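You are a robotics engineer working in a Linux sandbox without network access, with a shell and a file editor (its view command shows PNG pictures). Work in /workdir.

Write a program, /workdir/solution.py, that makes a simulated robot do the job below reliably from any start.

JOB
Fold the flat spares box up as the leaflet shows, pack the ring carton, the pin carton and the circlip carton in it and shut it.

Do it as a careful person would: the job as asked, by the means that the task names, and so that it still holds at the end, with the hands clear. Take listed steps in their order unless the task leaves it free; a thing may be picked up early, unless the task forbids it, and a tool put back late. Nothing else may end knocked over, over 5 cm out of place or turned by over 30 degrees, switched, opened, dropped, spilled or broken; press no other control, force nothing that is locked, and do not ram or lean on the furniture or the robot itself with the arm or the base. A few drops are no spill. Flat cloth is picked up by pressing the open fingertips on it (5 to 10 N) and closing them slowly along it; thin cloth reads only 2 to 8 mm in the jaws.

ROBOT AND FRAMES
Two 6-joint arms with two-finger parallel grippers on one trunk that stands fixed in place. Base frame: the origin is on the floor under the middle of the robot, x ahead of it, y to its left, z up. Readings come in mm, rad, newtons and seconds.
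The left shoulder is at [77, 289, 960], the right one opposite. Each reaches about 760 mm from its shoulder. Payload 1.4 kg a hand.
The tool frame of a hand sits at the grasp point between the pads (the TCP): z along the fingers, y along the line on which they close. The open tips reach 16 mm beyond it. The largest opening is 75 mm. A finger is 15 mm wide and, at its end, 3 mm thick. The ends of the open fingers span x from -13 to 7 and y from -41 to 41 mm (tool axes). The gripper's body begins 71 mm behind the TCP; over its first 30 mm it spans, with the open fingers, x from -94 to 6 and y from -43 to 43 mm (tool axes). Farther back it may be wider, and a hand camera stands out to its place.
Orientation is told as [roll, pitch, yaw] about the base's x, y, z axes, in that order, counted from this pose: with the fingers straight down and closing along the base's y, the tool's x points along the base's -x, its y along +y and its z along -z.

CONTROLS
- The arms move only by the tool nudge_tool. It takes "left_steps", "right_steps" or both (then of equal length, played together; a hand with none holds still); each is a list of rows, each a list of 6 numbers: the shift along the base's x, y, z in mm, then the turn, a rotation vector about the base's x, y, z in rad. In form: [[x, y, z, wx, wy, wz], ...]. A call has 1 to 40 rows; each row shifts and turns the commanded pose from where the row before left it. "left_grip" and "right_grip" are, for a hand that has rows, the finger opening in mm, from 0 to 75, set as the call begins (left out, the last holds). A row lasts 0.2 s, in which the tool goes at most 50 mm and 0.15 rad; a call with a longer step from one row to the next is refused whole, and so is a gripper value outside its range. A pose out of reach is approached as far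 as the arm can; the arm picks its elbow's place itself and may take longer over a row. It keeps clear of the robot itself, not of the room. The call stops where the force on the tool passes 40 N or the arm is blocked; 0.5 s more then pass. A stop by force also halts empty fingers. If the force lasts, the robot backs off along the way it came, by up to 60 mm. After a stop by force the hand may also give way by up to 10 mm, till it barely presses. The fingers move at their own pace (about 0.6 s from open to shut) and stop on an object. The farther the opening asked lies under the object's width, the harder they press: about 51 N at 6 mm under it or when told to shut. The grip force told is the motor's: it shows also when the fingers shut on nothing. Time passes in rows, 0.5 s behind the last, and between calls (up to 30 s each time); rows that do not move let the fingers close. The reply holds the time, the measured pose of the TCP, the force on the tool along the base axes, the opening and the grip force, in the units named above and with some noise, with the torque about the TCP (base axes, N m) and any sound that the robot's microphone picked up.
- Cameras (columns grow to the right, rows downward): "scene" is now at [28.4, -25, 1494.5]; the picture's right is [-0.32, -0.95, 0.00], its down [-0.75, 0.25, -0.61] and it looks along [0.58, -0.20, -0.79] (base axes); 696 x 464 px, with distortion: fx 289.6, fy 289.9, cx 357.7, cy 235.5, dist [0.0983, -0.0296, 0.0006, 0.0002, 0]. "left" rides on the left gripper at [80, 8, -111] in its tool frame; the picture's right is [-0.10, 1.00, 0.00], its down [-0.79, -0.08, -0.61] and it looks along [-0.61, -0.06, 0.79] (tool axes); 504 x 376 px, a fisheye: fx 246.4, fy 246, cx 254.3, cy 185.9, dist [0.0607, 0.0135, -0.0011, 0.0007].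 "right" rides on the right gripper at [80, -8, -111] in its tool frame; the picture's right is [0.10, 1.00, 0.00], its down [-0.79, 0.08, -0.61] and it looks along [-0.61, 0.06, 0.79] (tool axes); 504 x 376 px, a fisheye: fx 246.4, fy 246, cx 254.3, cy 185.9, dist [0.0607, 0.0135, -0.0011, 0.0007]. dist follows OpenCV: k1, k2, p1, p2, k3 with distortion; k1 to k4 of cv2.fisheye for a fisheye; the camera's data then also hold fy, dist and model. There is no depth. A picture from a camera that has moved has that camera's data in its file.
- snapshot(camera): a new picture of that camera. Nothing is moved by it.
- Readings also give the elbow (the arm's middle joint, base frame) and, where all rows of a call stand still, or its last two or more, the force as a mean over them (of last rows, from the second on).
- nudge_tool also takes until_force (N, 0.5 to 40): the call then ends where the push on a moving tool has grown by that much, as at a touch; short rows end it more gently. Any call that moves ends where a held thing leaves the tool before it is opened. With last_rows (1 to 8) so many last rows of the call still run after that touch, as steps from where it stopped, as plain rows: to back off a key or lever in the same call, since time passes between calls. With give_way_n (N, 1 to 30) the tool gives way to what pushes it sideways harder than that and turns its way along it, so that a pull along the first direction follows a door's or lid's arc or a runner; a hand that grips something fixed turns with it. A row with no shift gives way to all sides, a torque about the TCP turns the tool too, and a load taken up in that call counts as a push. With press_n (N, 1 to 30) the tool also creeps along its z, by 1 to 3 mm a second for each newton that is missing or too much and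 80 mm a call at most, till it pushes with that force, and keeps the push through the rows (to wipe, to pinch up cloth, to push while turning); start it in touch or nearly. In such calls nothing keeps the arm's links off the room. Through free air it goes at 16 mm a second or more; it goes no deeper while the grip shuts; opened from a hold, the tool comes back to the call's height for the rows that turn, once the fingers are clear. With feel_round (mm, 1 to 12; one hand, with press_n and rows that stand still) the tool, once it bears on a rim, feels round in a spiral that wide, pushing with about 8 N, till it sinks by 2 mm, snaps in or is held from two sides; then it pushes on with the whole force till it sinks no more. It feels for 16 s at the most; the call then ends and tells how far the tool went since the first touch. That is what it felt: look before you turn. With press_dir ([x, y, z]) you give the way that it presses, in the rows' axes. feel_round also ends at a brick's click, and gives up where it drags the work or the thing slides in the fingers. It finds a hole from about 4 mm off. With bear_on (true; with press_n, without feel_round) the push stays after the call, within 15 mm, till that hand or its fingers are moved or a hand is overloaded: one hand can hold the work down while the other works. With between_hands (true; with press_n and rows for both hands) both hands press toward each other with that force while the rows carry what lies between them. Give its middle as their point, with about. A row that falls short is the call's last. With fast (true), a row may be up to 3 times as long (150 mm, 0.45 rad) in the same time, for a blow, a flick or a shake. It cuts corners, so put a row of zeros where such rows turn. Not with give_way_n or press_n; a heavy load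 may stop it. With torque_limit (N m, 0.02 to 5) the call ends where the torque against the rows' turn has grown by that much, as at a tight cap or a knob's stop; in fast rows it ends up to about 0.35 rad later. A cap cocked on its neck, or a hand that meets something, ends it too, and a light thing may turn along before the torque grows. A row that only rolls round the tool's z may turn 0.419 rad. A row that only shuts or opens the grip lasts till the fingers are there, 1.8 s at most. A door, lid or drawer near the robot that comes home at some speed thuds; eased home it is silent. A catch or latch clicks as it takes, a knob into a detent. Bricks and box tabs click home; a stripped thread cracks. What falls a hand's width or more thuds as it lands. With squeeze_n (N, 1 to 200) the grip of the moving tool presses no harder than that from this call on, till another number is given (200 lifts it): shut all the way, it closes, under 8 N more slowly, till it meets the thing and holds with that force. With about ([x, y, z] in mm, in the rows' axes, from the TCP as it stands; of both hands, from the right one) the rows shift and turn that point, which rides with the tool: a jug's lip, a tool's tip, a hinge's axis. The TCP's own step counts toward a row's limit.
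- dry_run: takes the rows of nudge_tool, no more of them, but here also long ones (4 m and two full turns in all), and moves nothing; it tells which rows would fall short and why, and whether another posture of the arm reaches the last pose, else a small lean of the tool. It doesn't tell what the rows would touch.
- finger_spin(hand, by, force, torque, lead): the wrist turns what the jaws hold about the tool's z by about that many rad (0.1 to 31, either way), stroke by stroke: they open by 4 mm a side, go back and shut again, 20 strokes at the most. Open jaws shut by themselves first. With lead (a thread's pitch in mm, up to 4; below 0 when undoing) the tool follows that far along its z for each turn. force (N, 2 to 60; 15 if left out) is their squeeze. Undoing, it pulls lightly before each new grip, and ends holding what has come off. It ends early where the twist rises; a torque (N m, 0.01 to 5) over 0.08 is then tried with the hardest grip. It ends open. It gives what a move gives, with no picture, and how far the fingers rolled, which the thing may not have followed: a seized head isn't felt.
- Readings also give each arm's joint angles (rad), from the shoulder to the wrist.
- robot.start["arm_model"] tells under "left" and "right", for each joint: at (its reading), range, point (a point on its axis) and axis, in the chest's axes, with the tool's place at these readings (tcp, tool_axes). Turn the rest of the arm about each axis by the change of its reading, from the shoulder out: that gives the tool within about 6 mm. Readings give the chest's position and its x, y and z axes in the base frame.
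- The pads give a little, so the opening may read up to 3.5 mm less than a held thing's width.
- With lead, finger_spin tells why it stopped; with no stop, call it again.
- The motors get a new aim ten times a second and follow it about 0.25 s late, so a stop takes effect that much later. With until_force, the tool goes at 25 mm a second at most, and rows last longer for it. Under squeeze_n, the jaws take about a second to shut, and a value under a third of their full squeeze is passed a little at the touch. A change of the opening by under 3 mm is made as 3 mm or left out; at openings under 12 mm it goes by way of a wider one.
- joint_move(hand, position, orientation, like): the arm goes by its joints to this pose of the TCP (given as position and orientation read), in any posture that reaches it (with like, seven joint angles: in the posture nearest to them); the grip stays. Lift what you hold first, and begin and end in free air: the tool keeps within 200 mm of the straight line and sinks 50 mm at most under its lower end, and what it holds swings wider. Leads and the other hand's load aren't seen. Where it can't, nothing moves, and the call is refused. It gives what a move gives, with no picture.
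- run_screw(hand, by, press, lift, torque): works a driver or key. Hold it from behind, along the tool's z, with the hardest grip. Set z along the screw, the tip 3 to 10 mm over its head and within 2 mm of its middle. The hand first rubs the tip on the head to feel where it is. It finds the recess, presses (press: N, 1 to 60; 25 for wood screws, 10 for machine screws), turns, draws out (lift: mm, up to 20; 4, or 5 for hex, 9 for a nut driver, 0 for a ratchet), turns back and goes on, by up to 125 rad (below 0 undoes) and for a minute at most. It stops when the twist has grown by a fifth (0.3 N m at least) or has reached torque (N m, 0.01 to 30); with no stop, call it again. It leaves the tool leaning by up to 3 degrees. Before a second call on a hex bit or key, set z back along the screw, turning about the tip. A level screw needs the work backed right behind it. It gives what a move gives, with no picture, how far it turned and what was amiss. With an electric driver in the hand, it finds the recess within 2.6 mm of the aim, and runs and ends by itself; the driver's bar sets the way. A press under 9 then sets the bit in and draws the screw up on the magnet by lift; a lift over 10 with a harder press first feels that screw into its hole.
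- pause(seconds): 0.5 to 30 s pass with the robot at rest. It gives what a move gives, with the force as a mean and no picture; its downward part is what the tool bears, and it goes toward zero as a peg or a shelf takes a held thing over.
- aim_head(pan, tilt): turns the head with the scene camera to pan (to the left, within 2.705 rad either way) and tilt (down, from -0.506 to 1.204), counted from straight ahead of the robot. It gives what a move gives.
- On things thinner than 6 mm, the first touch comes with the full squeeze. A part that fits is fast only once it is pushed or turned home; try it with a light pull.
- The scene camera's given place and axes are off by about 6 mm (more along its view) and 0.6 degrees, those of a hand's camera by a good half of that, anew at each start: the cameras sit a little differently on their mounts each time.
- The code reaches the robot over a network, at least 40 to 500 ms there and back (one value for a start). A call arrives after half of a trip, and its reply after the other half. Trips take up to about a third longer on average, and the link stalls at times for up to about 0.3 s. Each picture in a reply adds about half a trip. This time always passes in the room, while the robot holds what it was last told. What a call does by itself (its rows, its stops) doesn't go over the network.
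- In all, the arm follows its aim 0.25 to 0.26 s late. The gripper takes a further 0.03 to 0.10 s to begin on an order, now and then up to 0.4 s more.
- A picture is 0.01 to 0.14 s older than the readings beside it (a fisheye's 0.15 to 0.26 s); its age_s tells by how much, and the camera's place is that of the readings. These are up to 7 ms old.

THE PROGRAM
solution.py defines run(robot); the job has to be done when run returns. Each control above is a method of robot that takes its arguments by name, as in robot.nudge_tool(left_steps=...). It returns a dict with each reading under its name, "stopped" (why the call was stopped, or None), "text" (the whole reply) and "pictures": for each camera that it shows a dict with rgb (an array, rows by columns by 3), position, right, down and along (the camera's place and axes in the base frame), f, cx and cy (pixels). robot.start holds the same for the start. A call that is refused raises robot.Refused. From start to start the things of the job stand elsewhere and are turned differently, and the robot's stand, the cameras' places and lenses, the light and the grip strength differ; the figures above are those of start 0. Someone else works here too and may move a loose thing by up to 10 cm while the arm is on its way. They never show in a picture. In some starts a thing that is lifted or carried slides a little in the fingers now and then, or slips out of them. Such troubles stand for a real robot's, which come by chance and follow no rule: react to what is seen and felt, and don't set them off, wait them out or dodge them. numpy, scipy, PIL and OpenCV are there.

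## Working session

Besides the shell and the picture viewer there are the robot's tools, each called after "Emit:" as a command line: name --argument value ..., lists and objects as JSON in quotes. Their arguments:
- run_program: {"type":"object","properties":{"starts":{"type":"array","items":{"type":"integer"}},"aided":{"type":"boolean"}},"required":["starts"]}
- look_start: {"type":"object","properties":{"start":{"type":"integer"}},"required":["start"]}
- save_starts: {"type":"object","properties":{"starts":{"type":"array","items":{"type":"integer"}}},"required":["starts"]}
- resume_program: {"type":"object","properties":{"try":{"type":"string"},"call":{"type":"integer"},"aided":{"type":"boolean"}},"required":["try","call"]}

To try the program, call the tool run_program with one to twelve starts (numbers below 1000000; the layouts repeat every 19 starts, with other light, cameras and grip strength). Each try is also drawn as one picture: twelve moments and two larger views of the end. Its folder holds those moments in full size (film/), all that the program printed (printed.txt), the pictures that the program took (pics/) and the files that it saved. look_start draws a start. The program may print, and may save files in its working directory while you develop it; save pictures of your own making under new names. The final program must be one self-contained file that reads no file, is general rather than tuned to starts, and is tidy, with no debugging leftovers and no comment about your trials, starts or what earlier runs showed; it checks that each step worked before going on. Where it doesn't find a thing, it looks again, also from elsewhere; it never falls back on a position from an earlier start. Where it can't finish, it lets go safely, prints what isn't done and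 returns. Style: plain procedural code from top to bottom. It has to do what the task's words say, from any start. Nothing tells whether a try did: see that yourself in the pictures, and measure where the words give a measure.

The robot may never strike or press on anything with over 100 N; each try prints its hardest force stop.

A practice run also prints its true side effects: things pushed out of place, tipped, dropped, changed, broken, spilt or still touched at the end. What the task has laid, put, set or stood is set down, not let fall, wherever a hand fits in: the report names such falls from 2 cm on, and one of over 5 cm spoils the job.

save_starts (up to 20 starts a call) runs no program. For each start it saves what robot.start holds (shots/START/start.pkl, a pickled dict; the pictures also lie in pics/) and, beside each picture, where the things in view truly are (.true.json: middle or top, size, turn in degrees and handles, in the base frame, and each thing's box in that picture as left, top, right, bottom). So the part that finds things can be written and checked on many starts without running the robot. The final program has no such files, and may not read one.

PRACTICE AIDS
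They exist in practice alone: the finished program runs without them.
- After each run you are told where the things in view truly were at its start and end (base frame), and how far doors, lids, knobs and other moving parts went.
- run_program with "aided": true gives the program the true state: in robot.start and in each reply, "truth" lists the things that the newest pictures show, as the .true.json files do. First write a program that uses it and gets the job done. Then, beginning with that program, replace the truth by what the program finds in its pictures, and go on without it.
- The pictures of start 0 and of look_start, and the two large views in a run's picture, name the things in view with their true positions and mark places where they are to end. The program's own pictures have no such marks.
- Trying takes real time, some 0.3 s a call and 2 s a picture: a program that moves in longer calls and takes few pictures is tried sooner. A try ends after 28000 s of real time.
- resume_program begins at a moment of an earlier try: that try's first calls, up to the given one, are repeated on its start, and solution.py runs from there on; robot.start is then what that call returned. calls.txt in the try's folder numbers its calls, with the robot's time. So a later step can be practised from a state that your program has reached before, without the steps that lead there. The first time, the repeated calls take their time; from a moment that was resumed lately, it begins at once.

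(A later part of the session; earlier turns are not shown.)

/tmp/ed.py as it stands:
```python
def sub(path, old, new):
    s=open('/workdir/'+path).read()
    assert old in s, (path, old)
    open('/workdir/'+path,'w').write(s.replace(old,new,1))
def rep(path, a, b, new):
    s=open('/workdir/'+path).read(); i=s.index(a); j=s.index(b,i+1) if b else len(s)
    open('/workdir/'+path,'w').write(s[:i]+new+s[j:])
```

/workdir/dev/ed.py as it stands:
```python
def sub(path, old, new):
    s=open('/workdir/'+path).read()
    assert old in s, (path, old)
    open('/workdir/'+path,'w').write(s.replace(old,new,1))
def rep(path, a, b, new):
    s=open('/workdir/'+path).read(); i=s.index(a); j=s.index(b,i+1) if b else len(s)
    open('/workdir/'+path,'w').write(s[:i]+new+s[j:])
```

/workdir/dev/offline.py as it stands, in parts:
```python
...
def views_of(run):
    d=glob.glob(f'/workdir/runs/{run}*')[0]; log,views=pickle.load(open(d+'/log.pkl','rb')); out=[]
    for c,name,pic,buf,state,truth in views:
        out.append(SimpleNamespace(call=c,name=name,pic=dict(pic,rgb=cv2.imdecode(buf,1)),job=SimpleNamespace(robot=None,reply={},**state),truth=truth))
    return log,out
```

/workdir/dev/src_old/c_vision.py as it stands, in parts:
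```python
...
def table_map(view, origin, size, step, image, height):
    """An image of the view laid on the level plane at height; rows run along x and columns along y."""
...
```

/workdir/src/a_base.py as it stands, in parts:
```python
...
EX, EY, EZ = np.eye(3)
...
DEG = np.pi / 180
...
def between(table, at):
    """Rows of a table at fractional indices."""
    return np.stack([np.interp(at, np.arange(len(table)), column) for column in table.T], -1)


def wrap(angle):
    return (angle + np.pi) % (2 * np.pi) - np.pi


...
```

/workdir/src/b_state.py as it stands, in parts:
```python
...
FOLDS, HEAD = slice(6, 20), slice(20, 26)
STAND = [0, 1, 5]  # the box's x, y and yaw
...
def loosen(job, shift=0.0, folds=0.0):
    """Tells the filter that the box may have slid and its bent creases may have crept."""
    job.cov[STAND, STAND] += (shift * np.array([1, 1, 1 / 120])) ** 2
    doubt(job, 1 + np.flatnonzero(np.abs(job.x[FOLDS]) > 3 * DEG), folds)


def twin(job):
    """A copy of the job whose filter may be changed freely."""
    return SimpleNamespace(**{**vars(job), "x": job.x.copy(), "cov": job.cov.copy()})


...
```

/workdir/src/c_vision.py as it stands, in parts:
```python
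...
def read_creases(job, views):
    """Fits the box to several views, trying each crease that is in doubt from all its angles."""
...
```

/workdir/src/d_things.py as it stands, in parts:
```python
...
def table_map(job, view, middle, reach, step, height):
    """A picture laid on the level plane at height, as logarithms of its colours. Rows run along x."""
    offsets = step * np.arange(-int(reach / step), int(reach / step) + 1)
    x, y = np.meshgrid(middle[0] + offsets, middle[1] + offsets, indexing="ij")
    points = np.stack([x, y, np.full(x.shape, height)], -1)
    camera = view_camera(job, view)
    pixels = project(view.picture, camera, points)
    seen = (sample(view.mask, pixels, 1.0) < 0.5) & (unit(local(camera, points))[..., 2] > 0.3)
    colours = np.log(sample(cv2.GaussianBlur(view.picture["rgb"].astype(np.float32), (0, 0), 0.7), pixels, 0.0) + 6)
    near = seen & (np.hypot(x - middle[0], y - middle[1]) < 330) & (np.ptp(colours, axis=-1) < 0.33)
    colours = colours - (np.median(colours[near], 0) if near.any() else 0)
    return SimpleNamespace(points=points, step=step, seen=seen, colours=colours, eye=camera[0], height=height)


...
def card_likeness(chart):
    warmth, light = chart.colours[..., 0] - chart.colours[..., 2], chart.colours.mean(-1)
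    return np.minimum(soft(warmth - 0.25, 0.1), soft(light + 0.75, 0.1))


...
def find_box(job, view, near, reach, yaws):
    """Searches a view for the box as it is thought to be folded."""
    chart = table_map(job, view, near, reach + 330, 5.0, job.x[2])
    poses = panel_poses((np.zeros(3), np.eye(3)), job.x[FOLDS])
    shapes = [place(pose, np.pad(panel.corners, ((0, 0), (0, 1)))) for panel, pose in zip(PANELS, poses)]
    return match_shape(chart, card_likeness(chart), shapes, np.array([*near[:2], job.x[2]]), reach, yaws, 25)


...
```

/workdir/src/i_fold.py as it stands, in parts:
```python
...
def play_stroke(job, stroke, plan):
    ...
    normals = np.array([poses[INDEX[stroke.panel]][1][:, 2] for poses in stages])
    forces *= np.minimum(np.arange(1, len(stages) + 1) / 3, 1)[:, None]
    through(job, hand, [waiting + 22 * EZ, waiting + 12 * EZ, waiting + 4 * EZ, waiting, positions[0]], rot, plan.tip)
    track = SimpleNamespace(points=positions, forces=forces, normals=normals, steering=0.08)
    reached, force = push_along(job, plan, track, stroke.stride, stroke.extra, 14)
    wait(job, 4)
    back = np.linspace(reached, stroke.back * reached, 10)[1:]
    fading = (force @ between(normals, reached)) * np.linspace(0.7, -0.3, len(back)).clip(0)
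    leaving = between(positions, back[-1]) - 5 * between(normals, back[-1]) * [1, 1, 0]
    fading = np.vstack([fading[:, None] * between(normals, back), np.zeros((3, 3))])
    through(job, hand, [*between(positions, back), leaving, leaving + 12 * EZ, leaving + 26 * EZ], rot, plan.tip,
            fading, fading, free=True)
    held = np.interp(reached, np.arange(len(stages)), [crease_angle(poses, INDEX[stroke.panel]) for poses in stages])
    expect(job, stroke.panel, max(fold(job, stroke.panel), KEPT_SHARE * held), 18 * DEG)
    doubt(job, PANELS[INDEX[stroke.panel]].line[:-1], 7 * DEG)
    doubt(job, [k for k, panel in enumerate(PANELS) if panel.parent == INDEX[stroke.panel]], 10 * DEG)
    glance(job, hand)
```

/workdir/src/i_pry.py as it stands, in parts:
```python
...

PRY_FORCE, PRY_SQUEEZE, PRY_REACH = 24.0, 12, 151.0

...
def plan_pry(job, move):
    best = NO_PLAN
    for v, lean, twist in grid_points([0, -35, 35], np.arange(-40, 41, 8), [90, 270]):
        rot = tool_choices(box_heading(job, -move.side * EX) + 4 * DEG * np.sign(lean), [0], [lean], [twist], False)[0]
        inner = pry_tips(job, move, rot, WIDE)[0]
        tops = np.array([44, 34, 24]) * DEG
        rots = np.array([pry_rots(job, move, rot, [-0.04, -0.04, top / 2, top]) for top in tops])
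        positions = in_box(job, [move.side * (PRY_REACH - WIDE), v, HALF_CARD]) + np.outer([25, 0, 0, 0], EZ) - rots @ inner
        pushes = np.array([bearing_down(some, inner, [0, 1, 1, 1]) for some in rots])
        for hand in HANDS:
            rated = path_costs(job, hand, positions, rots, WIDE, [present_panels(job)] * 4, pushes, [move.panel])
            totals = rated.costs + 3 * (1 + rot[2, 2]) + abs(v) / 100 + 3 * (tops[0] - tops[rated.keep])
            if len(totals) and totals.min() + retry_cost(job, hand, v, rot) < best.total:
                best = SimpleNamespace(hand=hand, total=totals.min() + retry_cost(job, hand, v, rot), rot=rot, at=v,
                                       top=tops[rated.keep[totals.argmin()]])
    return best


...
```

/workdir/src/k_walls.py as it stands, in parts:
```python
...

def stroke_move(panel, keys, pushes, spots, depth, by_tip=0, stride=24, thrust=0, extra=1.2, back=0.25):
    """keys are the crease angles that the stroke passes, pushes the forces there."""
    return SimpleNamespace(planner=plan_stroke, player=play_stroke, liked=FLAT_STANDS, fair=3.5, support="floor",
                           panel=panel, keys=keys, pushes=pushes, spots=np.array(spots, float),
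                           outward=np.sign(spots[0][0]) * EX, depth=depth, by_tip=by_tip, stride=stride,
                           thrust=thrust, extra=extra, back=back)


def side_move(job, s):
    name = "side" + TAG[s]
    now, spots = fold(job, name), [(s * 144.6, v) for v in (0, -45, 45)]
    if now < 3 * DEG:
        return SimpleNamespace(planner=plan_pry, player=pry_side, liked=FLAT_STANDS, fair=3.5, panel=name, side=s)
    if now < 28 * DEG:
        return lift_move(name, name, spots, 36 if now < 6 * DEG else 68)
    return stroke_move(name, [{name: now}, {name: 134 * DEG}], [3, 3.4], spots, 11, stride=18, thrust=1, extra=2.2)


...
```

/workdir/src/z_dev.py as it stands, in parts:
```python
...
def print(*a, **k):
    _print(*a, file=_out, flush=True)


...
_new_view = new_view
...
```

```bash
cd /workdir && grep -v '^$' runs/079_start1/out.txt | cut -c1-150 | sed -n '24,60p'; sed -n 60,150p src/d_things.py
```

```text
 118 >> stroke side+: l 0.1/0.9 at [145.  45.] z [  0. -24. -97.] hold [-32.  20.] [ 22.  22. -95.] var 0.0 1s
 124 l 101/104 box 454 125 y54 (-0 -2 -0)
       pushed 100% 2.7 N  s+ 131
 135 l 76/100 91/99 99/106 box 454 125 y54 (-0 -1 -0) s+ 61
 135 >> stroke side+: l 0.1/0.1 at [145.  45.] z [  0. -24. -97.] hold [-32.  20.] [0. 0. 0.] var 0.0 1s
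 139 l 60/103 93/101 103/109 box 454 125 y54 (-1 -2 +0)
       pushed 100% 2.2 N  s+ 128
 148 l 97/99 92/101 98/102 box 454 125 y54 (-2 -2 +0) s+ 67/64
 148 >> stroke side+: l 0.1/0.1 at [145.  45.] z [  0. -24. -97.] hold [-32.  20.] [0. 0. 0.] var 0.0 1s
 152 l 64/103 92/101 103/108 box 454 125 y54 (-2 -2 +0)
       pushed 100% 2.3 N  s+ 76
 161 l 100/100 93/101 97/101 box 454 126 y54 (-1 -3 +0) s+ 61
 161 >> stroke side+: l 0.2/0.9 at [145.   0.] z [  0. -24. -97.] hold [-64. -20.] [ 22.  22. -95.] var 0.5 1s
 166 l 90/92 box 454 126 y54 (-0 -3 +1)
       pushed 100% 2.1 N  s+ 118
 175 l 91/94 127/136 109/112 box 454 126 y54 (-0 -2 +0) s+ 61
 175 >> stroke side+: l 0.4/1.2 at [145.   0.] z [   0.   -0. -100.] hold [-64.  20.] [ 16. -27. -95.] var 1.0 1s
 181 l 97/98 box 454 125 y54 (+0 -1 +0)
       pushed 99% 2.1 N  s+ 126
 190 l 80/109 127/134 123/131 box 454 125 y54 (+0 -2 +0) s+ 61/57
 190 >> stroke side+: l 0.6/1.7 at [145.  45.] z [  0. -24. -97.] hold [-64.   0.] [ 20.  -2. -98.] var 1.5 1s
 196 l 84/91 box 454 125 y54 (-1 -3 +0)
       pushed 99% 2.2 N  s+ 128
 206 l 69/74 58/65 116/119 box 454 125 y54 (+0 -2 +0) s+ 76
--- end at call 206, clock 425

def find_box(job, view, near, reach, yaws):
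    """Searches a view for the box as it is thought to be folded."""
    chart = table_map(job, view, near, reach + 330, 5.0, job.x[2])
    poses = panel_poses((np.zeros(3), np.eye(3)), job.x[FOLDS])
    shapes = [place(pose, np.pad(panel.corners, ((0, 0), (0, 1)))) for panel, pose in zip(PANELS, poses)]
    return match_shape(chart, card_likeness(chart), shapes, np.array([*near[:2], job.x[2]]), reach, yaws, 25)


def find_leaflet(job, view):
    """Notes the pose of the leaflet's foot, whose x points away from the box, if the view shows it."""
    chart = table_map(job, view, job.x, 720, 6.0, table_height(job))
    white = soft(chart.colours.min(-1) - 0.22, 0.08)
    patches = chart.points[cv2.blur(white * chart.seen, (17, 17)) > 0.5]
    if len(patches) == 0:
        return False
    foot = patches[np.linalg.norm(patches - job.x[:3], axis=1).argmin()]
    yaw = heading_of(foot)
    for height, reach, span, step in ((200, 260, 48, 4), (200, 100, 15, 3), (40, 40, 6, 1)):
        sheet = np.array([[z * np.tan(LEAFLET_LEAN), y, z] for y in (-LEAFLET_HALF, LEAFLET_HALF) for z in (0, height)])
        yaws = yaw + np.arange(-span, span + 1, step) * DEG
        score, x, y, yaw = match_shape(chart, white, [sheet], foot, reach, yaws, 10 + height / 7)
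        foot = np.array([x, y, table_height(job)])
    if score > 0.3:
        job.leaflet = foot, spin(2, yaw)
    return score > 0.3


def find_table(job, view):
    """Notes where the table's top is seen, or is covered by the blank."""
    chart = table_map(job, view, job.x, 620, 5.0, table_height(job))
    plain = chart.seen & (np.ptp(chart.colours, axis=-1) < 0.13) & (np.abs(chart.colours.mean(-1)) < 0.45)
    beyond = np.min([outside(panel, local(box_pose(job.x), chart.points)) for panel in PANELS], 0)
    depth = cv2.distanceTransform((beyond < 1).astype(np.uint8), cv2.DIST_L2, 3) * chart.step
    top = cv2.morphologyEx((plain | (depth > 30)).astype(np.uint8), cv2.MORPH_CLOSE, np.ones((21, 21), np.uint8))
    job.table = chart.points[0, 0, :2], chart.step, top.astype(np.float32)


def on_table(job, points):
    origin, step, top = job.table
    return sample(top, (points[..., 1::-1] - origin[::-1]) / step, 0.0) > 0.5


def carton_likeness(chart, name):
    channel, other, margin = CARTON_COLOUR[name]
    colours = chart.colours
    return np.minimum(soft(colours[..., channel] - colours[..., other] - margin, 0.1),
                      soft(colours[..., channel] - colours[..., 3 - channel - other] - 0.08, 0.08))


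def find_carton(job, view, name, near, reach):
    """Searches a view for a carton within reach of a point. Notes its pose, and tells whether it was seen."""
    size = CARTON_SIZE[name]
    top = table_height(job) + size[2]
    chart = table_map(job, view, near, reach + 60, 2.0, top - 4)
    coloured = cv2.blur(((carton_likeness(chart, name) > 0) & chart.seen).astype(np.float32), (21, 21)) * 42 ** 2
    coloured *= np.linalg.norm(chart.points[..., :2] - near[:2], axis=-1) < reach
    coloured *= (local(job.leaflet, chart.points)[..., 0] < 150) & (leaflet_gaps(job, chart.points) > 0)
    if coloured.max() < 160:
        return False
    middle = chart.points.reshape(-1, 3)[coloured.argmax()]
    chart = table_map(job, view, middle, 110, 1.0, top)
    label = soft(chart.colours.min(-1) - 0.2, 0.08)
    likeness = np.maximum(carton_likeness(chart, name), label)
    score, x, y, yaw = match_shape(chart, likeness, [CARTON_POINTS * size - [0, 0, size[2] / 2]], chart.points[110, 110], 32,
                                   np.arange(0, 180, 3) * DEG, 6)
    if score > 0.3:
        job.cartons[name] = np.array([x, y, top - size[2] / 2]), spin(2, yaw)
    return score > 0.3


def block_gaps(pose, half, points):
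    return np.linalg.norm(np.maximum(np.abs(local(pose, points)) - half, 0), axis=-1)


def leaflet_gaps(job, points):
    """Distances from the leaning leaflet, and from the wall that may stand behind it."""
    x, y, z = np.moveaxis(local(job.leaflet, points), -1, 0)
    beyond = np.maximum([z * np.sin(LEAFLET_LEAN) - x * np.cos(LEAFLET_LEAN), np.abs(y) - LEAFLET_HALF, z - LEAFLET_HEIGHT], 0)
    return np.minimum(np.linalg.norm(beyond, axis=0), 225 - x)


def thing_gaps(job, points):
    """Distances from the leaflet and the cartons that are not packed."""
    gaps = leaflet_gaps(job, points) - 4
    for name, pose in job.cartons.items():
        if name not in job.packed:
            gaps = np.minimum(gaps, block_gaps(pose, CARTON_SIZE[name] / 2, points))
    return gaps
```

```bash
cd /workdir && cat > /tmp/a.py <<'EOF'
exec(open('/workdir/dev/offline.py').read())
log,V=views_of('079_start9')
ims=[]
for v in V:
    job=v.job; view=_new_view(job,v.name,v.pic); trial=twin(job)
    score,x,y,yaw=find_box(job,view,np.array([400.,80]),400,np.arange(0,360,4)*DEG)
    trial.x[STAND]=x,y,wrap(yaw); loosen(trial,shift=12); read_creases(trial,[view])
    print(v.call,score,x,y,yaw/DEG,view.fit.shown,view.fit.sought,trial.x[:6],trial.x[FOLDS]/DEG)
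    ims.append(v.pic['rgb'])
cv2.imwrite('/tmp/v.png',np.hstack(ims[:2])[...,::-1])
EOF
python3 /tmp/a.py
```

```text
3 0.2437070608139038 490.0 110.0 0.0 270 271 [492.6 109.6 739.7   0.    0.   -0. ] [ 0.  0.  0. -0. -0. -0. -0. -0. -0.  0.  0.  0. -0.  0.]
5 0.29674282670021057 495.0 110.0 0.0 271 271 [495.7 110.2 741.3   0.    0.   -0. ] [ 0.  0.  0. -0.  0. -0. -0. -0. -0.  0.  0.  0. -0.  0.]
7 0.2945348024368286 485.0 105.0 0.0 270 271 [490.  108.4 741.6   0.    0.   -0. ] [ 0.  0.  0. -0. -0.  0. -0. -0. -0.  0.  0.  0. -0.  0.]
```

View /tmp/v.png

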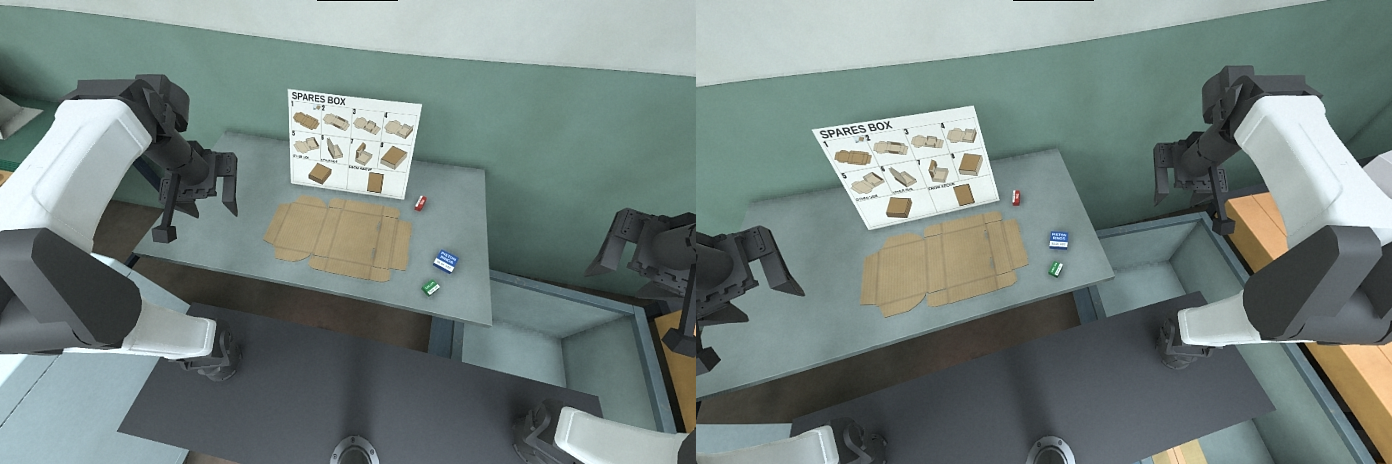

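```bash
cd /workdir && cat > /tmp/a.py <<'EOF'
exec(open('/workdir/dev/offline.py').read())
log,V=views_of('079_start9')
v=V[0]; job=v.job; view=_new_view(job,v.name,v.pic)
c=table_map(job,view,np.array([400.,80]),500,5.0,job.x[2])
print(c.colours[100+18,100],c.colours[100,100-45],c.colours[100-60,100], v.pic['rgb'][240,340],v.pic['rgb'][230,470],v.pic['rgb'][380,300])
a=np.clip(c.colours*100+128,0,255).astype(np.uint8)*c.seen[...,None]; l=np.repeat((card_likeness(c)*127+128).astype(np.uint8)[...,None],3,2)
cv2.imwrite('/tmp/v.png',cv2.resize(np.hstack([a,l])[::-1,::-1,::-1],None,fx=2,fy=2))
EOF
python3 /tmp/a.py; sed -n 1,75p src/c_vision.py
```

```text
[ 0.1 -0.  -0.1] [-0.1 -0.   0.2] [-0.7 -0.7 -0.4] [174 159 126] [124 144 142] [71 76 81]
# ---------------------------------------------------------------- seeing the box

SHELF = grid_points(np.linspace(20, 165, 4), np.linspace(-420, 420, 9), [860, 900])


def take_picture(job, name):
    return job.robot.snapshot(camera=name)["pictures"][name]


def colour_maps(picture):
    """Warmth (log of red over blue) and log brightness."""
    rgb = cv2.GaussianBlur(picture["rgb"].astype(np.float32), (0, 0), 0.7) + 6
    return np.log(rgb[..., 0] / rgb[..., 2]), np.log(rgb.mean(2))


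def sample(image, pixels, beyond=np.nan):
    pixels = np.asarray(pixels, np.float32)
    flat = pixels.reshape(-1, pixels.shape[-2], 2) if pixels.ndim > 2 else pixels[None]
    if flat.size == 0:
        return np.zeros(pixels.shape[:-1], np.float32)
    values = cv2.remap(image, flat, None, cv2.INTER_LINEAR, borderMode=cv2.BORDER_CONSTANT, borderValue=beyond)
    return values.reshape(pixels.shape[:-1] + image.shape[2:])


def robot_mask(job, name, picture, camera):
    """1 where the robot may hide the scene, or the lens gives no picture."""
    mask = np.zeros(picture["rgb"].shape[:2], np.uint8)
    shapes = [SHELF] if name == "scene" else []
    for hand in HANDS:
        parts = arm_shapes(job, hand)
        shapes += parts[:3] if hand == name else parts
    for points in shapes:
        points = points[unit(local(camera, points))[:, 2] > (0.3 if name == "scene" else 0.05)]
        if len(points) > 2:
            cv2.fillConvexPoly(mask, cv2.convexHull(project(picture, camera, points).round().astype(np.int32)), 1)
    if name != "scene":
        rows, columns = np.indices(mask.shape)
        mask[np.hypot(columns - picture["cx"], rows - picture["cy"]) > 1.13 * picture["f"]] = 1
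    size = 5 if name == "scene" else 9
    return cv2.dilate(mask, np.ones((size, size), np.uint8)).astype(np.float32)


def new_view(job, name, picture):
    camera, slope = camera_state(job, name, picture)
    warmth, light = colour_maps(picture)
    return SimpleNamespace(name=name, picture=picture, camera=camera, slope=slope, state=job.x.copy(), warmth=warmth,
                           light=light, mask=robot_mask(job, name, picture, camera), card=0.45, fit=None)


def shifted_camera(camera, change):
    return camera[0] + change[:3], turn(change[3:]) @ camera[1]


def view_camera(job, view):
    """The camera's pose for a view, by all that is known now."""
    return shifted_camera(view.camera, view.slope @ (job.x - view.state))


def visible_edges(view, camera, poses):
    """Where the panels' edges lie in the picture, and whether card or background lies beyond them."""
    panel, crease = EDGES.panel, EDGES.crease
    rots = np.array([p[1] for p in poses])[panel]
    points = np.array([p[0] for p in poses])[panel] + np.einsum("nij,nj->ni", rots, EDGES.at)
    outward = np.einsum("nij,nj->ni", rots, EDGES.normal)
    along = np.cross(rots[..., 2], outward)
    ray = unit(points - camera[0])
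    facing = -(ray * rots[..., 2]).sum(1)
    across = unit(np.cross(along, ray))
    across *= np.sign((across * outward).sum(1))[:, None]
    points = points + HALF_CARD * np.where(crease[:, None], across, rots[..., 2] * np.sign(facing)[:, None])
    pixels = project(view.picture, camera, points)
    gradient = np.stack([project(view.picture, camera, points + e) - pixels for e in np.eye(3)], -1)
    normal = unit(np.einsum("nij,nj->ni", gradient, along)[:, ::-1] * [1, -1])
    scale = np.einsum("ni,nij,nj->n", normal, gradient, across)
    normal *= np.sign(scale)[:, None]
```

View /tmp/v.png

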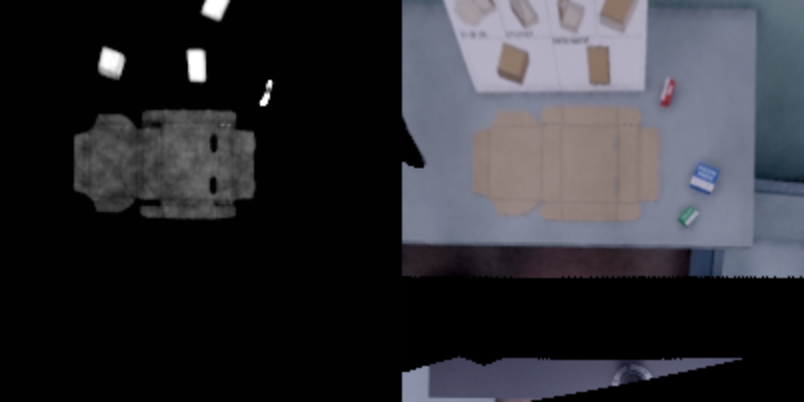

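```bash
cd /workdir && python3 - <<'EOF'
import sys; sys.path.insert(0,'dev')
from ed import *
sub('src/d_things.py','''    near = seen & (np.hypot(x - middle[0], y - middle[1]) < 330) & (np.ptp(colours, axis=-1) < 0.33)
    colours = colours - (np.median(colours[near], 0) if near.any() else 0)
''','''    grey = colours[seen & (np.hypot(x - middle[0], y - middle[1]) < 330) & (np.ptp(colours, axis=-1) < 0.4)]
    if len(grey):
        warmth = grey[:, 0] - grey[:, 2]
        colours = colours - np.median(grey[warmth < np.percentile(warmth, 20) + 0.18], 0)
''')
sub('src/d_things.py','as logarithms of its colours. Rows run along x.','''as logarithms of its colours over the table's grey.

    Rows run along x.
    ''')
sub('src/i_pry.py','''rated.costs + 3 * (1 + rot[2, 2]) + abs(v) / 100 + 3 * (tops[0] - tops[rated.keep])''','''rated.costs + 3.4 * (lean != 0) + 3 * (1 + rot[2, 2]) + abs(v) / 100 + 2 * (tops[0] - tops[rated.keep])''')
sub('src/i_pry.py','24.0, 12, 151.0','22.0, 12, 151.0')
sub('src/i_fold.py','''    leaving = between(positions, back[-1]) - 5 * between(normals, back[-1]) * [1, 1, 0]
''','''    points = between(positions, back) + np.outer(np.linspace(0, stroke.rise, len(back)), EZ)
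    leaving = points[-1] - 5 * between(normals, back[-1]) * [1, 1, 0]
''')
sub('src/i_fold.py','''[*between(positions, back), leaving, leaving + 12 * EZ, leaving + 26 * EZ], rot, plan.tip,
            fading, fading, free=True)''','''[*points, leaving, leaving + 12 * EZ, leaving + 26 * EZ], rot, plan.tip, fading, fading, free=True)''')
sub('src/k_walls.py','extra=1.2, back=0.25):','extra=1.2, back=0.25, rise=0):')
sub('src/k_walls.py','extra=extra, back=back)','extra=extra, back=back, rise=rise)')
sub('src/k_walls.py','thrust=1, extra=2.2)','thrust=1, extra=2.2, rise=35)')
EOF
./build.py sides; grep -v '^$' runs/076_start5/out.txt | sed -n '/--- raise_front/,$p' | cut -c1-200 | head -70
```

```text
--- raise_front at call 325, clock 687
 325 >> lift inner: r 0.3/1.0 at [ -15. -171.] z [ 46.   5. -89.] hold [ 0. 20.] [-21.  -0. -98.] var 0.0 1s
 331 r 78/81 box 400 119 y52 (+10 +3 +0)
       pushed 100% 5.2 N 
 344 r 54/60 68/70 87/91 box 401 119 y52 (+10 +2 +0)
 344 >> lift inner: r 0.3/0.5 at [ -15. -171.] z [ 46.   5. -89.] hold [ 0. 20.] [0. 0. 0.] var 0.0 1s
 346 r 73/76 box 401 119 y52 (+10 +2 +0)
       pushed 100% 5.2 N 
 359 r 54/58 68/73 86/91 box 401 119 y52 (+9 +1 +0)
 359 >> lift inner: r 1.0/1.7 at [  15. -171.] z [ 59.   2. -80.] hold [32. 20.] [  0. -21. -98.] var 0.5 1s
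 364 r 44/55 box 401 119 y52 (+9 +2 +0)
       pushed 89% 5.4 N 
 376 r 48/65 53/60 100/110 box 401 119 y52 (+10 +2 +0)
 376 >> lift inner: r 1.4/2.3 at [   0. -171.] z [ 59.   2. -80.] hold [ 0. 20.] [  7. -38. -92.] var 1.0 1s
 381 r 52/59 box 401 119 y52 (+10 +2 +0)
       pushed 100% 5.6 N 
 394 r 53/68 77/86 96/106 box 401 119 y52 (+10 +2 +0)
 394 >> lift inner: r 2.1/3.2 at [ -15. -171.] z [ 46.   5. -89.] hold [ 0. 20.] [-21. -24. -95.] var 1.5 1s
 400 r 78/80 box 400 119 y52 (+11 +2 +0)
       pushed 98% 5.9 N  fr 25 rim 11 in 10
 413 r 56/59 66/68 75/82 box 400 119 y52 (+10 +2 +0) fr 7 rim -0 in -0
 413 >> slide r at [-103.9  -30.    24. ] from [410. 121.  52.] to [365.  30.  15.]
 417 r 89/101 box 400 119 y52 (+9 +2 +1)
 425 r 106/112 box 365 39 y17 (+9 +3 +0) s- 76/73
 425 >> lift inner: r 1.4/2.5 at [   0. -171.] z [ 47.   9. -88.] hold [-32.  40.] [ 11. -17. -98.] var 2.0 4s
 430 r 69/78 box 365 38 y17 (+10 +1 +0)
       pushed 100% 1.9 N  s- 71 fe- 75 fr 54 rim 9 in 8
 444 r 81/86 72/72 66/78 box 365 38 y17 (+9 +0 +1) fe- 70/74 fr 28 rim 1 in 1
--- lock_front at call 444, clock 925
 444 >> roll inner: r 0.0/0.9 at 0 z [   0.   -0. -100.] hold [-32.  40.] [0. 0. 0.] var 0.0 1s
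 446 r 86/90 box 365 38 y17 (+9 +0 +1)
       pushed 92% 6.8 N  s- 74 fe- 116 s+ 75 fe+ 115 fr 96 rim 46 in 15
 467 !! the inner wall was not caught  s- 85 fe- 88 s+ 85 fe+ 88 fr 83 rim 9 in 108
 477 A 130/136 box 361 43 y18 (+9 +1 +0) fe- 76 rim 17/10 in 63/75
 477 >> roll inner: r 0.2/1.6 at 12 z [   0.   -0. -100.] hold [-32.  40.] [ 11. -17. -98.] var 0.5 1s
 481 r 65/69 box 361 43 y18 (+8 +2 +0) s- 75 s+ 78 fe+ 78 fr 53 rim 17/7 in 63/75MISS
       pushed 55% 6.5 N  s- 80 fe- 121 fe+ 112 fr 94 rim 22 in 68
 501 !! the inner wall was not caught  s- 85 fe- 89 s+ 85 fe+ 89 fr 88 in 108
 511 A 169/170 box 352 49 y18 (+9 +1 +0) fe- 77/74 rim 21/51MISS in 63/41MISS
 511 >> roll inner: r 0.4/2.2 at 0 z [-13.  -0. -99.] hold [ 0. 40.] [-20. -56. -80.] var 1.0 1s
 517 r 129/135 72/95 76/80 box 352 49 y18 (+9 +1 +0) s- 75 s+ 78 fe+ 79 fr 53 rim 21/31 in 63/57
       pushed 80% 7.5 N  s- 81 fe- 121 s+ 81 fe+ 112 fr 94 rim 24 in 67
 537 !! the inner wall was not caught  s- 86 fe- 89 s+ 86 fe+ 89 fr 87 rim 21 in 109
 547 A 163/167 box 349 52 y18 (+9 +0 +1) fe- 77/74 s+ 78 rim 21/49MISS
 547 >> roll inner: r 0.4/2.3 at 12 z [ 38.  -0. -92.] hold [ 0. 40.] [-20. -56. -80.] var 1.5 1s
 553 r 91/91 82/96 79/84 box 350 51 y18 (+7 +1 +1) s- 75 fe+ 79 fr 53 rim 21/28 in 64/59
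       pushed 76% 6.8 N  s- 82 fe- 124 s+ 82 fe+ 115 fr 93 rim 26 in 68
 573 !! the inner wall was not caught  s- 87 fe- 90 s+ 87 fe+ 90 fr 90 rim 45 in 123
   [577] stopped in row 6 (right hand): the held thing left the tool; the commanded pose is now the measured one
 589 !! the box was not found  fr 86 rim 29 in 108 TILT 12
 589 A 50/251 box 309 -333 y-21 (+48 +385 +40) s- 88/76 fe- 89/73MISS s+ 88/77 fr 86/55MISS rim 29/45MISS in 108/25MISS TILT 12
Traceback (most recent call last):
  File "solution.py", line 2073, in try_move
  File "solution.py", line 2245, in roll_over
<run_path>.Failed: the inner wall was not caught
During handling of the above exception, another exception occurred:
Traceback (most recent call last):
  File "solution.py", line 2077, in try_move
  File "solution.py", line 2994, in look_again
  File "solution.py", line 1384, in look_again
  File "solution.py", line 1372, in locate_box
<run_path>.Failed: the box was not found
--- fail at call 589, clock 1265
```

Emit:
save_starts --starts '[100,101,102,103,104,105,106,107,108,109,110,111,112,113,114,115,116,117,118,119]'

```text
shots/100: start.pkl, pics/000_scene.true.json, pics/000_right.true.json, pics/000_left.true.json
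shots/101: start.pkl, pics/000_scene.true.json, pics/000_right.true.json, pics/000_left.true.json
shots/102: start.pkl, pics/000_scene.true.json, pics/000_right.true.json, pics/000_left.true.json
shots/103: start.pkl, pics/000_scene.true.json, pics/000_right.true.json, pics/000_left.true.json
shots/104: start.pkl, pics/000_scene.true.json, pics/000_right.true.json, pics/000_left.true.json
shots/105: start.pkl, pics/000_scene.true.json, pics/000_right.true.json, pics/000_left.true.json
shots/106: start.pkl, pics/000_scene.true.json, pics/000_right.true.json, pics/000_left.true.json
shots/107: start.pkl, pics/000_scene.true.json, pics/000_right.true.json, pics/000_left.true.json
shots/108: start.pkl, pics/000_scene.true.json, pics/000_right.true.json, pics/000_left.true.json
shots/109: start.pkl, pics/000_scene.true.json, pics/000_right.true.json, pics/000_left.true.json
shots/110: start.pkl, pics/000_scene.true.json, pics/000_right.true.json, pics/000_left.true.json
shots/111: start.pkl, pics/000_scene.true.json, pics/000_right.true.json, pics/000_left.true.json
shots/112: start.pkl, pics/000_scene.true.json, pics/000_right.true.json, pics/000_left.true.json
shots/113: start.pkl, pics/000_scene.true.json, pics/000_right.true.json, pics/000_left.true.json
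shots/114: start.pkl, pics/000_scene.true.json, pics/000_right.true.json, pics/000_left.true.json
shots/115: start.pkl, pics/000_scene.true.json, pics/000_right.true.json, pics/000_left.true.json
shots/116: start.pkl, pics/000_scene.true.json, pics/000_right.true.json, pics/000_left.true.json
shots/117: start.pkl, pics/000_scene.true.json, pics/000_right.true.json, pics/000_left.true.json
shots/118: start.pkl, pics/000_scene.true.json, pics/000_right.true.json, pics/000_left.true.json
shots/119: start.pkl, pics/000_scene.true.json, pics/000_right.true.json, pics/000_left.true.json
```

```bash
cd /workdir && cat dev/trace.py; python3 dev/trace.py 076_start5 446 467 right | cut -c1-200; ls runs/076_start5/pics | tail -60 | tr '\n' ' '
```

```text
"""trace.py RUN FIRST LAST HAND: the lowest points of both fingers in the box frame after each call"""
exec(open('/workdir/dev/offline.py').read())
log,V=views_of(sys.argv[1]); a,b,hand=int(sys.argv[2]),int(sys.argv[3]),sys.argv[4]
def state_at(c):
    later=[v for v in V if v.call>c]; return later[0].job if later else V[-1].job
for c,name,kw,r in log:
    if not a<=c<=b or name=='snapshot': continue
    job=state_at(c); B=box_pose(job.x); q=solve_joints(hand,*told_tool(r,hand))[0]
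    p,R=true_chain(job,hand,q,0.)[:2]; w=r[hand+'_grip_width']; s=''
    for side in (1,-1):
        pts=local(B,place((p,R),claw_points(w,[side]))); s+=' %s'%pts[pts[:,2].argmin()]
        if w<5: break
    t={SHORT[TRUE_NAMES.index(x['name'][16:])]:round(x['now']) for x in r.get('truth',[]) or [] if x['name'][16:] in TRUE_NAMES and abs(x.get('now',0))>1.5}
    t={k:v for k,v in t.items() if len(sys.argv)<6 or k in sys.argv[5].split(',')}
    print(c,len(kw.get(hand+'_steps',[])),s,'w%.0f'%w,'F',(B[1].T@r[hand+'_wrist_force']).round(),t,'z0 %.1f'%job.x[2],(r['stopped'] or '')[:20])
447 4  [   4.1 -160.3   40.5] [   3.5 -227.9   43. ] w65 F [-8. -5.  2.] {'be-': 78, 's-': 71, 'be+': 77, 'fr': 24, 'fe-': 70, 's+': 76, 'fe+': 76} z0 739.5 
448 4  [   4.7 -152.    56.3] [   4.1 -219.5   59.3] w65 F [-1. -4. -1.] {'be-': 78, 's-': 71, 'be+': 77, 'fr': 33, 'fe-': 70, 's+': 76, 'fe+': 76} z0 739.5 
449 4  [   4.8 -142.7   67.1] [   4.3 -210.2   69.7] w65 F [-1. -5. -1.] {'be-': 78, 'in': 2, 'rim': 3, 's-': 71, 'be+': 77, 'fr': 39, 'fe-': 70, 's+': 76, 'fe+': 76} z0 739.5 
450 4  [   5.1 -129.8   78.6] [   4.5 -197.4   80.1] w65 F [-1. -6.  1.] {'be-': 78, 'in': 5, 'rim': 6, 's-': 71, 'be+': 77, 'fr': 46, 'fe-': 70, 'fe+': 76, 's+': 76} z0 739.5 
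451 4  [   4.6 -118.4   84.9] [   4.  -185.9   86.2] w65 F [-0. -7.  4.] {'in': 9, 'be-': 78, 'rim': 10, 's-': 70, 'fr': 50, 'be+': 77, 'fe-': 72, 'fe+': 76, 's+': 76} z0 739.5 
452 4  [   4.5 -100.9   91.5] [   3.8 -168.5   90.3] w65 F [-5. -6.  6.] {'in': 14, 'be-': 78, 'rim': 18, 's-': 69, 'fr': 56, 'be+': 77, 'fe-': 74, 'fe+': 78, 's+': 75} z0 739.5 
453 4  [ -6.3 -70.5  94.8] [  -6.8 -138.4   91.8] w66 F [-8. -4.  4.] {'in': 14, 'be-': 78, 'rim': 27, 's-': 69, 'fr': 70, 'be+': 77, 'fe-': 81, 'fe+': 82, 's+': 74} z0 739.5 
454 4  [  4.8 -36.8  89.9] [   3.9 -104.7   85.8] w66 F [-7. -4.  3.] {'in': 12, 'rim': 26, 'be-': 78, 'fr': 92, 's-': 69, 'fe-': 100, 'fe+': 98, 'be+': 77, 's+': 74} z0 739.5 
455 4  [  5.9 -18.   70.6] [  5.6 -85.9  66.8] w66 F [-4. -3.  6.] {'in': 15, 'rim': 46, 'be-': 78, 'fr': 96, 's-': 74, 'fe-': 116, 'fe+': 115, 'be+': 77, 's+': 75} z0 739.5 
456 5  [  7.4 -20.3  56.4] [  6.8 -88.5  52. ] w66 F [ 3.  6. 20.] {'in': 43, 'rim': 36, 'fr': 96, 'be-': 78, 's-': 77, 'fe-': 119, 'fe+': 119, 'be+': 77, 's+': 77} z0 739.5 
457 0  [ -3.5 -21.1  51.2] [ -4.  -89.2  46.5] w66 F [-1.  4. 15.] {'in': 51, 'rim': 36, 'fr': 94, 'be-': 78, 'fe-': 120, 'fe+': 120, 's-': 80, 'be+': 77, 's+': 80} z0 739.5 
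458 0  [  7.3 -21.9  48.9] [  6.9 -90.1  44.2] w66 F [-1.  4. 16.] {'rim': 37, 'in': 54, 'fr': 93, 'be-': 78, 'fe-': 120, 'fe+': 120, 's-': 82, 'be+': 77, 's+': 82} z0 739.5 
459 0  [  7.4 -22.3  47.2] [  7.  -90.5  42.7] w66 F [ 0.  3. 15.] {'rim': 38, 'in': 56, 'fr': 93, 'be-': 78, 'fe-': 120, 'fe+': 120, 's-': 83, 'be+': 77, 's+': 83} z0 739.5 
460 5  [ -3.4 -30.2  58.8] [ -3.2 -98.2  57.1] w66 F [7. 4. 1.] {'in': 54, 'rim': 39, 'fr': 83, 'be-': 78, 'fe-': 92, 'fe+': 88, 's-': 80, 'be+': 77, 's+': 80} z0 739.5 
461 0  [ -3.4 -30.6  59. ] [ -3.2 -98.6  57.5] w66 F [6. 5. 0.] {'in': 54, 'rim': 39, 'fr': 83, 'be-': 78, 'fe-': 91, 'fe+': 88, 's-': 80, 'be+': 77, 's+': 80} z0 739.5 
462 5  [  7.2 -34.1  23.9] [   6.9 -102.4   24.7] w66 F [2. 4. 9.] {'rim': 39, 'fr': 88, 'in': 94, 'be-': 78, 'fe-': 89, 'fe+': 89, 's-': 84, 'be+': 77, 's+': 84} z0 739.5 
463 5  [ -2.9 -40.    0.9] [  -3.  -108.6   -0.4] w66 F [7. 8. 9.] {'fr': 88, 'in': 104, 'rim': 38, 'be-': 78, 'fe+': 89, 'fe-': 89, 's-': 85, 'be+': 77, 's+': 85} z0 739.5 
464 5  [ -2.6 -39.9   1.6] [  -2.7 -108.5    0.5] w66 F [8. 9. 2.] {'fr': 88, 'in': 104, 'rim': 38, 'be-': 78, 'fe+': 89, 'fe-': 89, 's-': 85, 'be+': 77, 's+': 85} z0 739.5 
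465 8  [  3.8 -34.7   1.9] [  3.8 -80.6   1. ] w43 F [-7. -1.  2.] {'fr': 82, 'in': 94, 'rim': 23, 'be-': 78, 'fe-': 88, 'fe+': 88, 's-': 85, 'be+': 77, 's+': 85} z0 739.5 
466 8  [  4.1 -36.2   2.1] [  4.2 -81.7   1.2] w43 F [ 9.  8. -1.] {'fr': 82, 'in': 96, 'rim': 21, 'be-': 78, 'fe-': 88, 'fe+': 88, 's-': 85, 'be+': 77, 's+': 85} z0 739.5 
467 8  [  4.1 -36.8   2.2] [  4.1 -80.9   1.3] w42 F [ 7.  6. -1.] {'fr': 83, 'in': 108, 'rim': 9, 'be-': 78, 'fe-': 88, 'fe+': 88, 's-': 85, 'be+': 77, 's+': 85} z0 739.5 
453_scene.json 453_scene.png 457_right.json 457_right.png 465_right.json 465_right.png 471_right.json 471_right.png 483_right.json 483_right.png 484_left.json 484_left.png 485_scene.json 485_scene.png 487_right.json 487_right.png 517_scene.json 517_scene.png 518_left.json 518_left.png 519_right.json 519_right.png 523_right.json 523_right.png 552_scene.json 552_scene.png 553_left.json 553_left.png 554_right.json 554_right.png 558_right.json 558_right.png 559_left.json 559_left.png 560_scene.json 560_scene.png 589_scene.json 589_scene.png 590_left.json 590_left.png 591_right.json 591_right.png 595_right.json 595_right.png 596_left.json 596_left.png 597_scene.json 597_scene.png 626_scene.json 626_scene.png 627_left.json 627_left.png 628_right.json 628_right.png 630_scene.json 630_scene.png 632_scene.json 632_scene.png 634_scene.json 634_scene.png 
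```

```bash
cd /workdir && for r in 076_start4 076_start3 074_start0 074_start8; do grep -A4 '>> roll' runs/$r/out.txt | grep -v '^$' | cut -c1-150; done; ls runs | grep -E '^07[0-6]' | tr '\n' ' '
```

```text
 328 >> roll inner: r 0.1/1.0 at 0 z [ 26.  -0. -97.] hold [ 0. 20.] [0. 0. 0.] var 0.0 1s
 330 r 55/69 box 398 125 y7 (+5 -8 -1)
       pushed 97% 8.3 N  fe- 140 s+ 70 fe+ 140 fr 103 rim 50 in 13
 377 r 39/42 box 399 125 y7 (+5 -8 -1) s- 89 fe- 90 s+ 89 fe+ 90 fr 90 rim 78 in 101
   [381] heard: click, click
 315 >> roll inner: r 0.5/1.4 at -12 z [ 38.  -0. -92.] hold [ 0. 20.] [0. 0. 0.] var 0.0 1s
 317 r 61/73 box 467 121 y15 (-4 -0 +1)
       pushed 66% 4.9 N  s- 75 fe- 101 fe+ 98 fr 93 rim 12 in 10
 330 !! the inner wall was not caught  s- 88 fe- 90 s+ 88 fe+ 90 fr 89 rim 77 in 92
 340 A 270/270 box 467 122 y15 (-3 +2 -0) s- 79 fe- 79/82 s+ 79 in 50/34MISS
 340 >> roll inner: r 0.5/1.9 at 0 z [ 38.  -0. -92.] hold [ 0. 40.] [  0. -60. -80.] var 0.5 1s
 346 r 61/87 24/49 155/180 box 467 121 y15 (-3 +2 -0) fe+ 78/74 fr 49 rim 55/72MISS in 50/33MISS
       pushed 58% 2.7 N  s- 87 fe- 124 s+ 87 fe+ 124 fr 84
 373 r 52/57 box 467 121 y15 (-3 +2 -0) fe- 90 fe+ 90 fr 90 rim 77 in 102
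   [377] heard: click, click
 321 >> roll inner: r 0.1/1.5 at 0 z [ 26.   0. -97.] hold [ 0. 40.] [ 13. -66. -74.] var 0.0 1s
 328 r 34/58 87/92 157/162 box 441 88 y6 (-5 +1 +1)
       pushed 99% 7.1 N  s- 71 fe- 138 fe+ 140 fr 102 rim 51 in 13
 361 r 35/36 box 442 88 y6 (-6 +2 +1) s- 89 fe- 90 s+ 89 fe+ 90 fr 90 rim 79 in 100
   [364] heard: click, click
 376 >> roll inner: r 0.0/1.8 at 0 z [   0.   -0. -100.] hold [-32.  40.] [ -7. -67. -74.] var 0.0 1s
 383 r 58/87 25/49 111/126 box 378 46 y15 (-3 -1 -0)
       pushed 97% 9.2 N  fe- 127 s+ 74 fe+ 128 fr 98 rim 53 in 14
 413 r 66/67 box 378 45 y15 (-3 +0 +0) s- 89 fe- 90 s+ 89 fe+ 90 fr 90 rim 77 in 102
   [416] heard: click, click
070_start4 071_start4 072_start12 072_start14 072_start18 072_start3 072_start5 072_start7 072_start8 073_start4 074_start0 074_start14 074_start3 074_start5 074_start7 074_start8 075_start14 075_start6 075_start7 075_start8 076_start1 076_start10 076_start12 076_start13 076_start14 076_start17 076_start2 076_start3 076_start4 076_start5 076_start7 076_start9 
```

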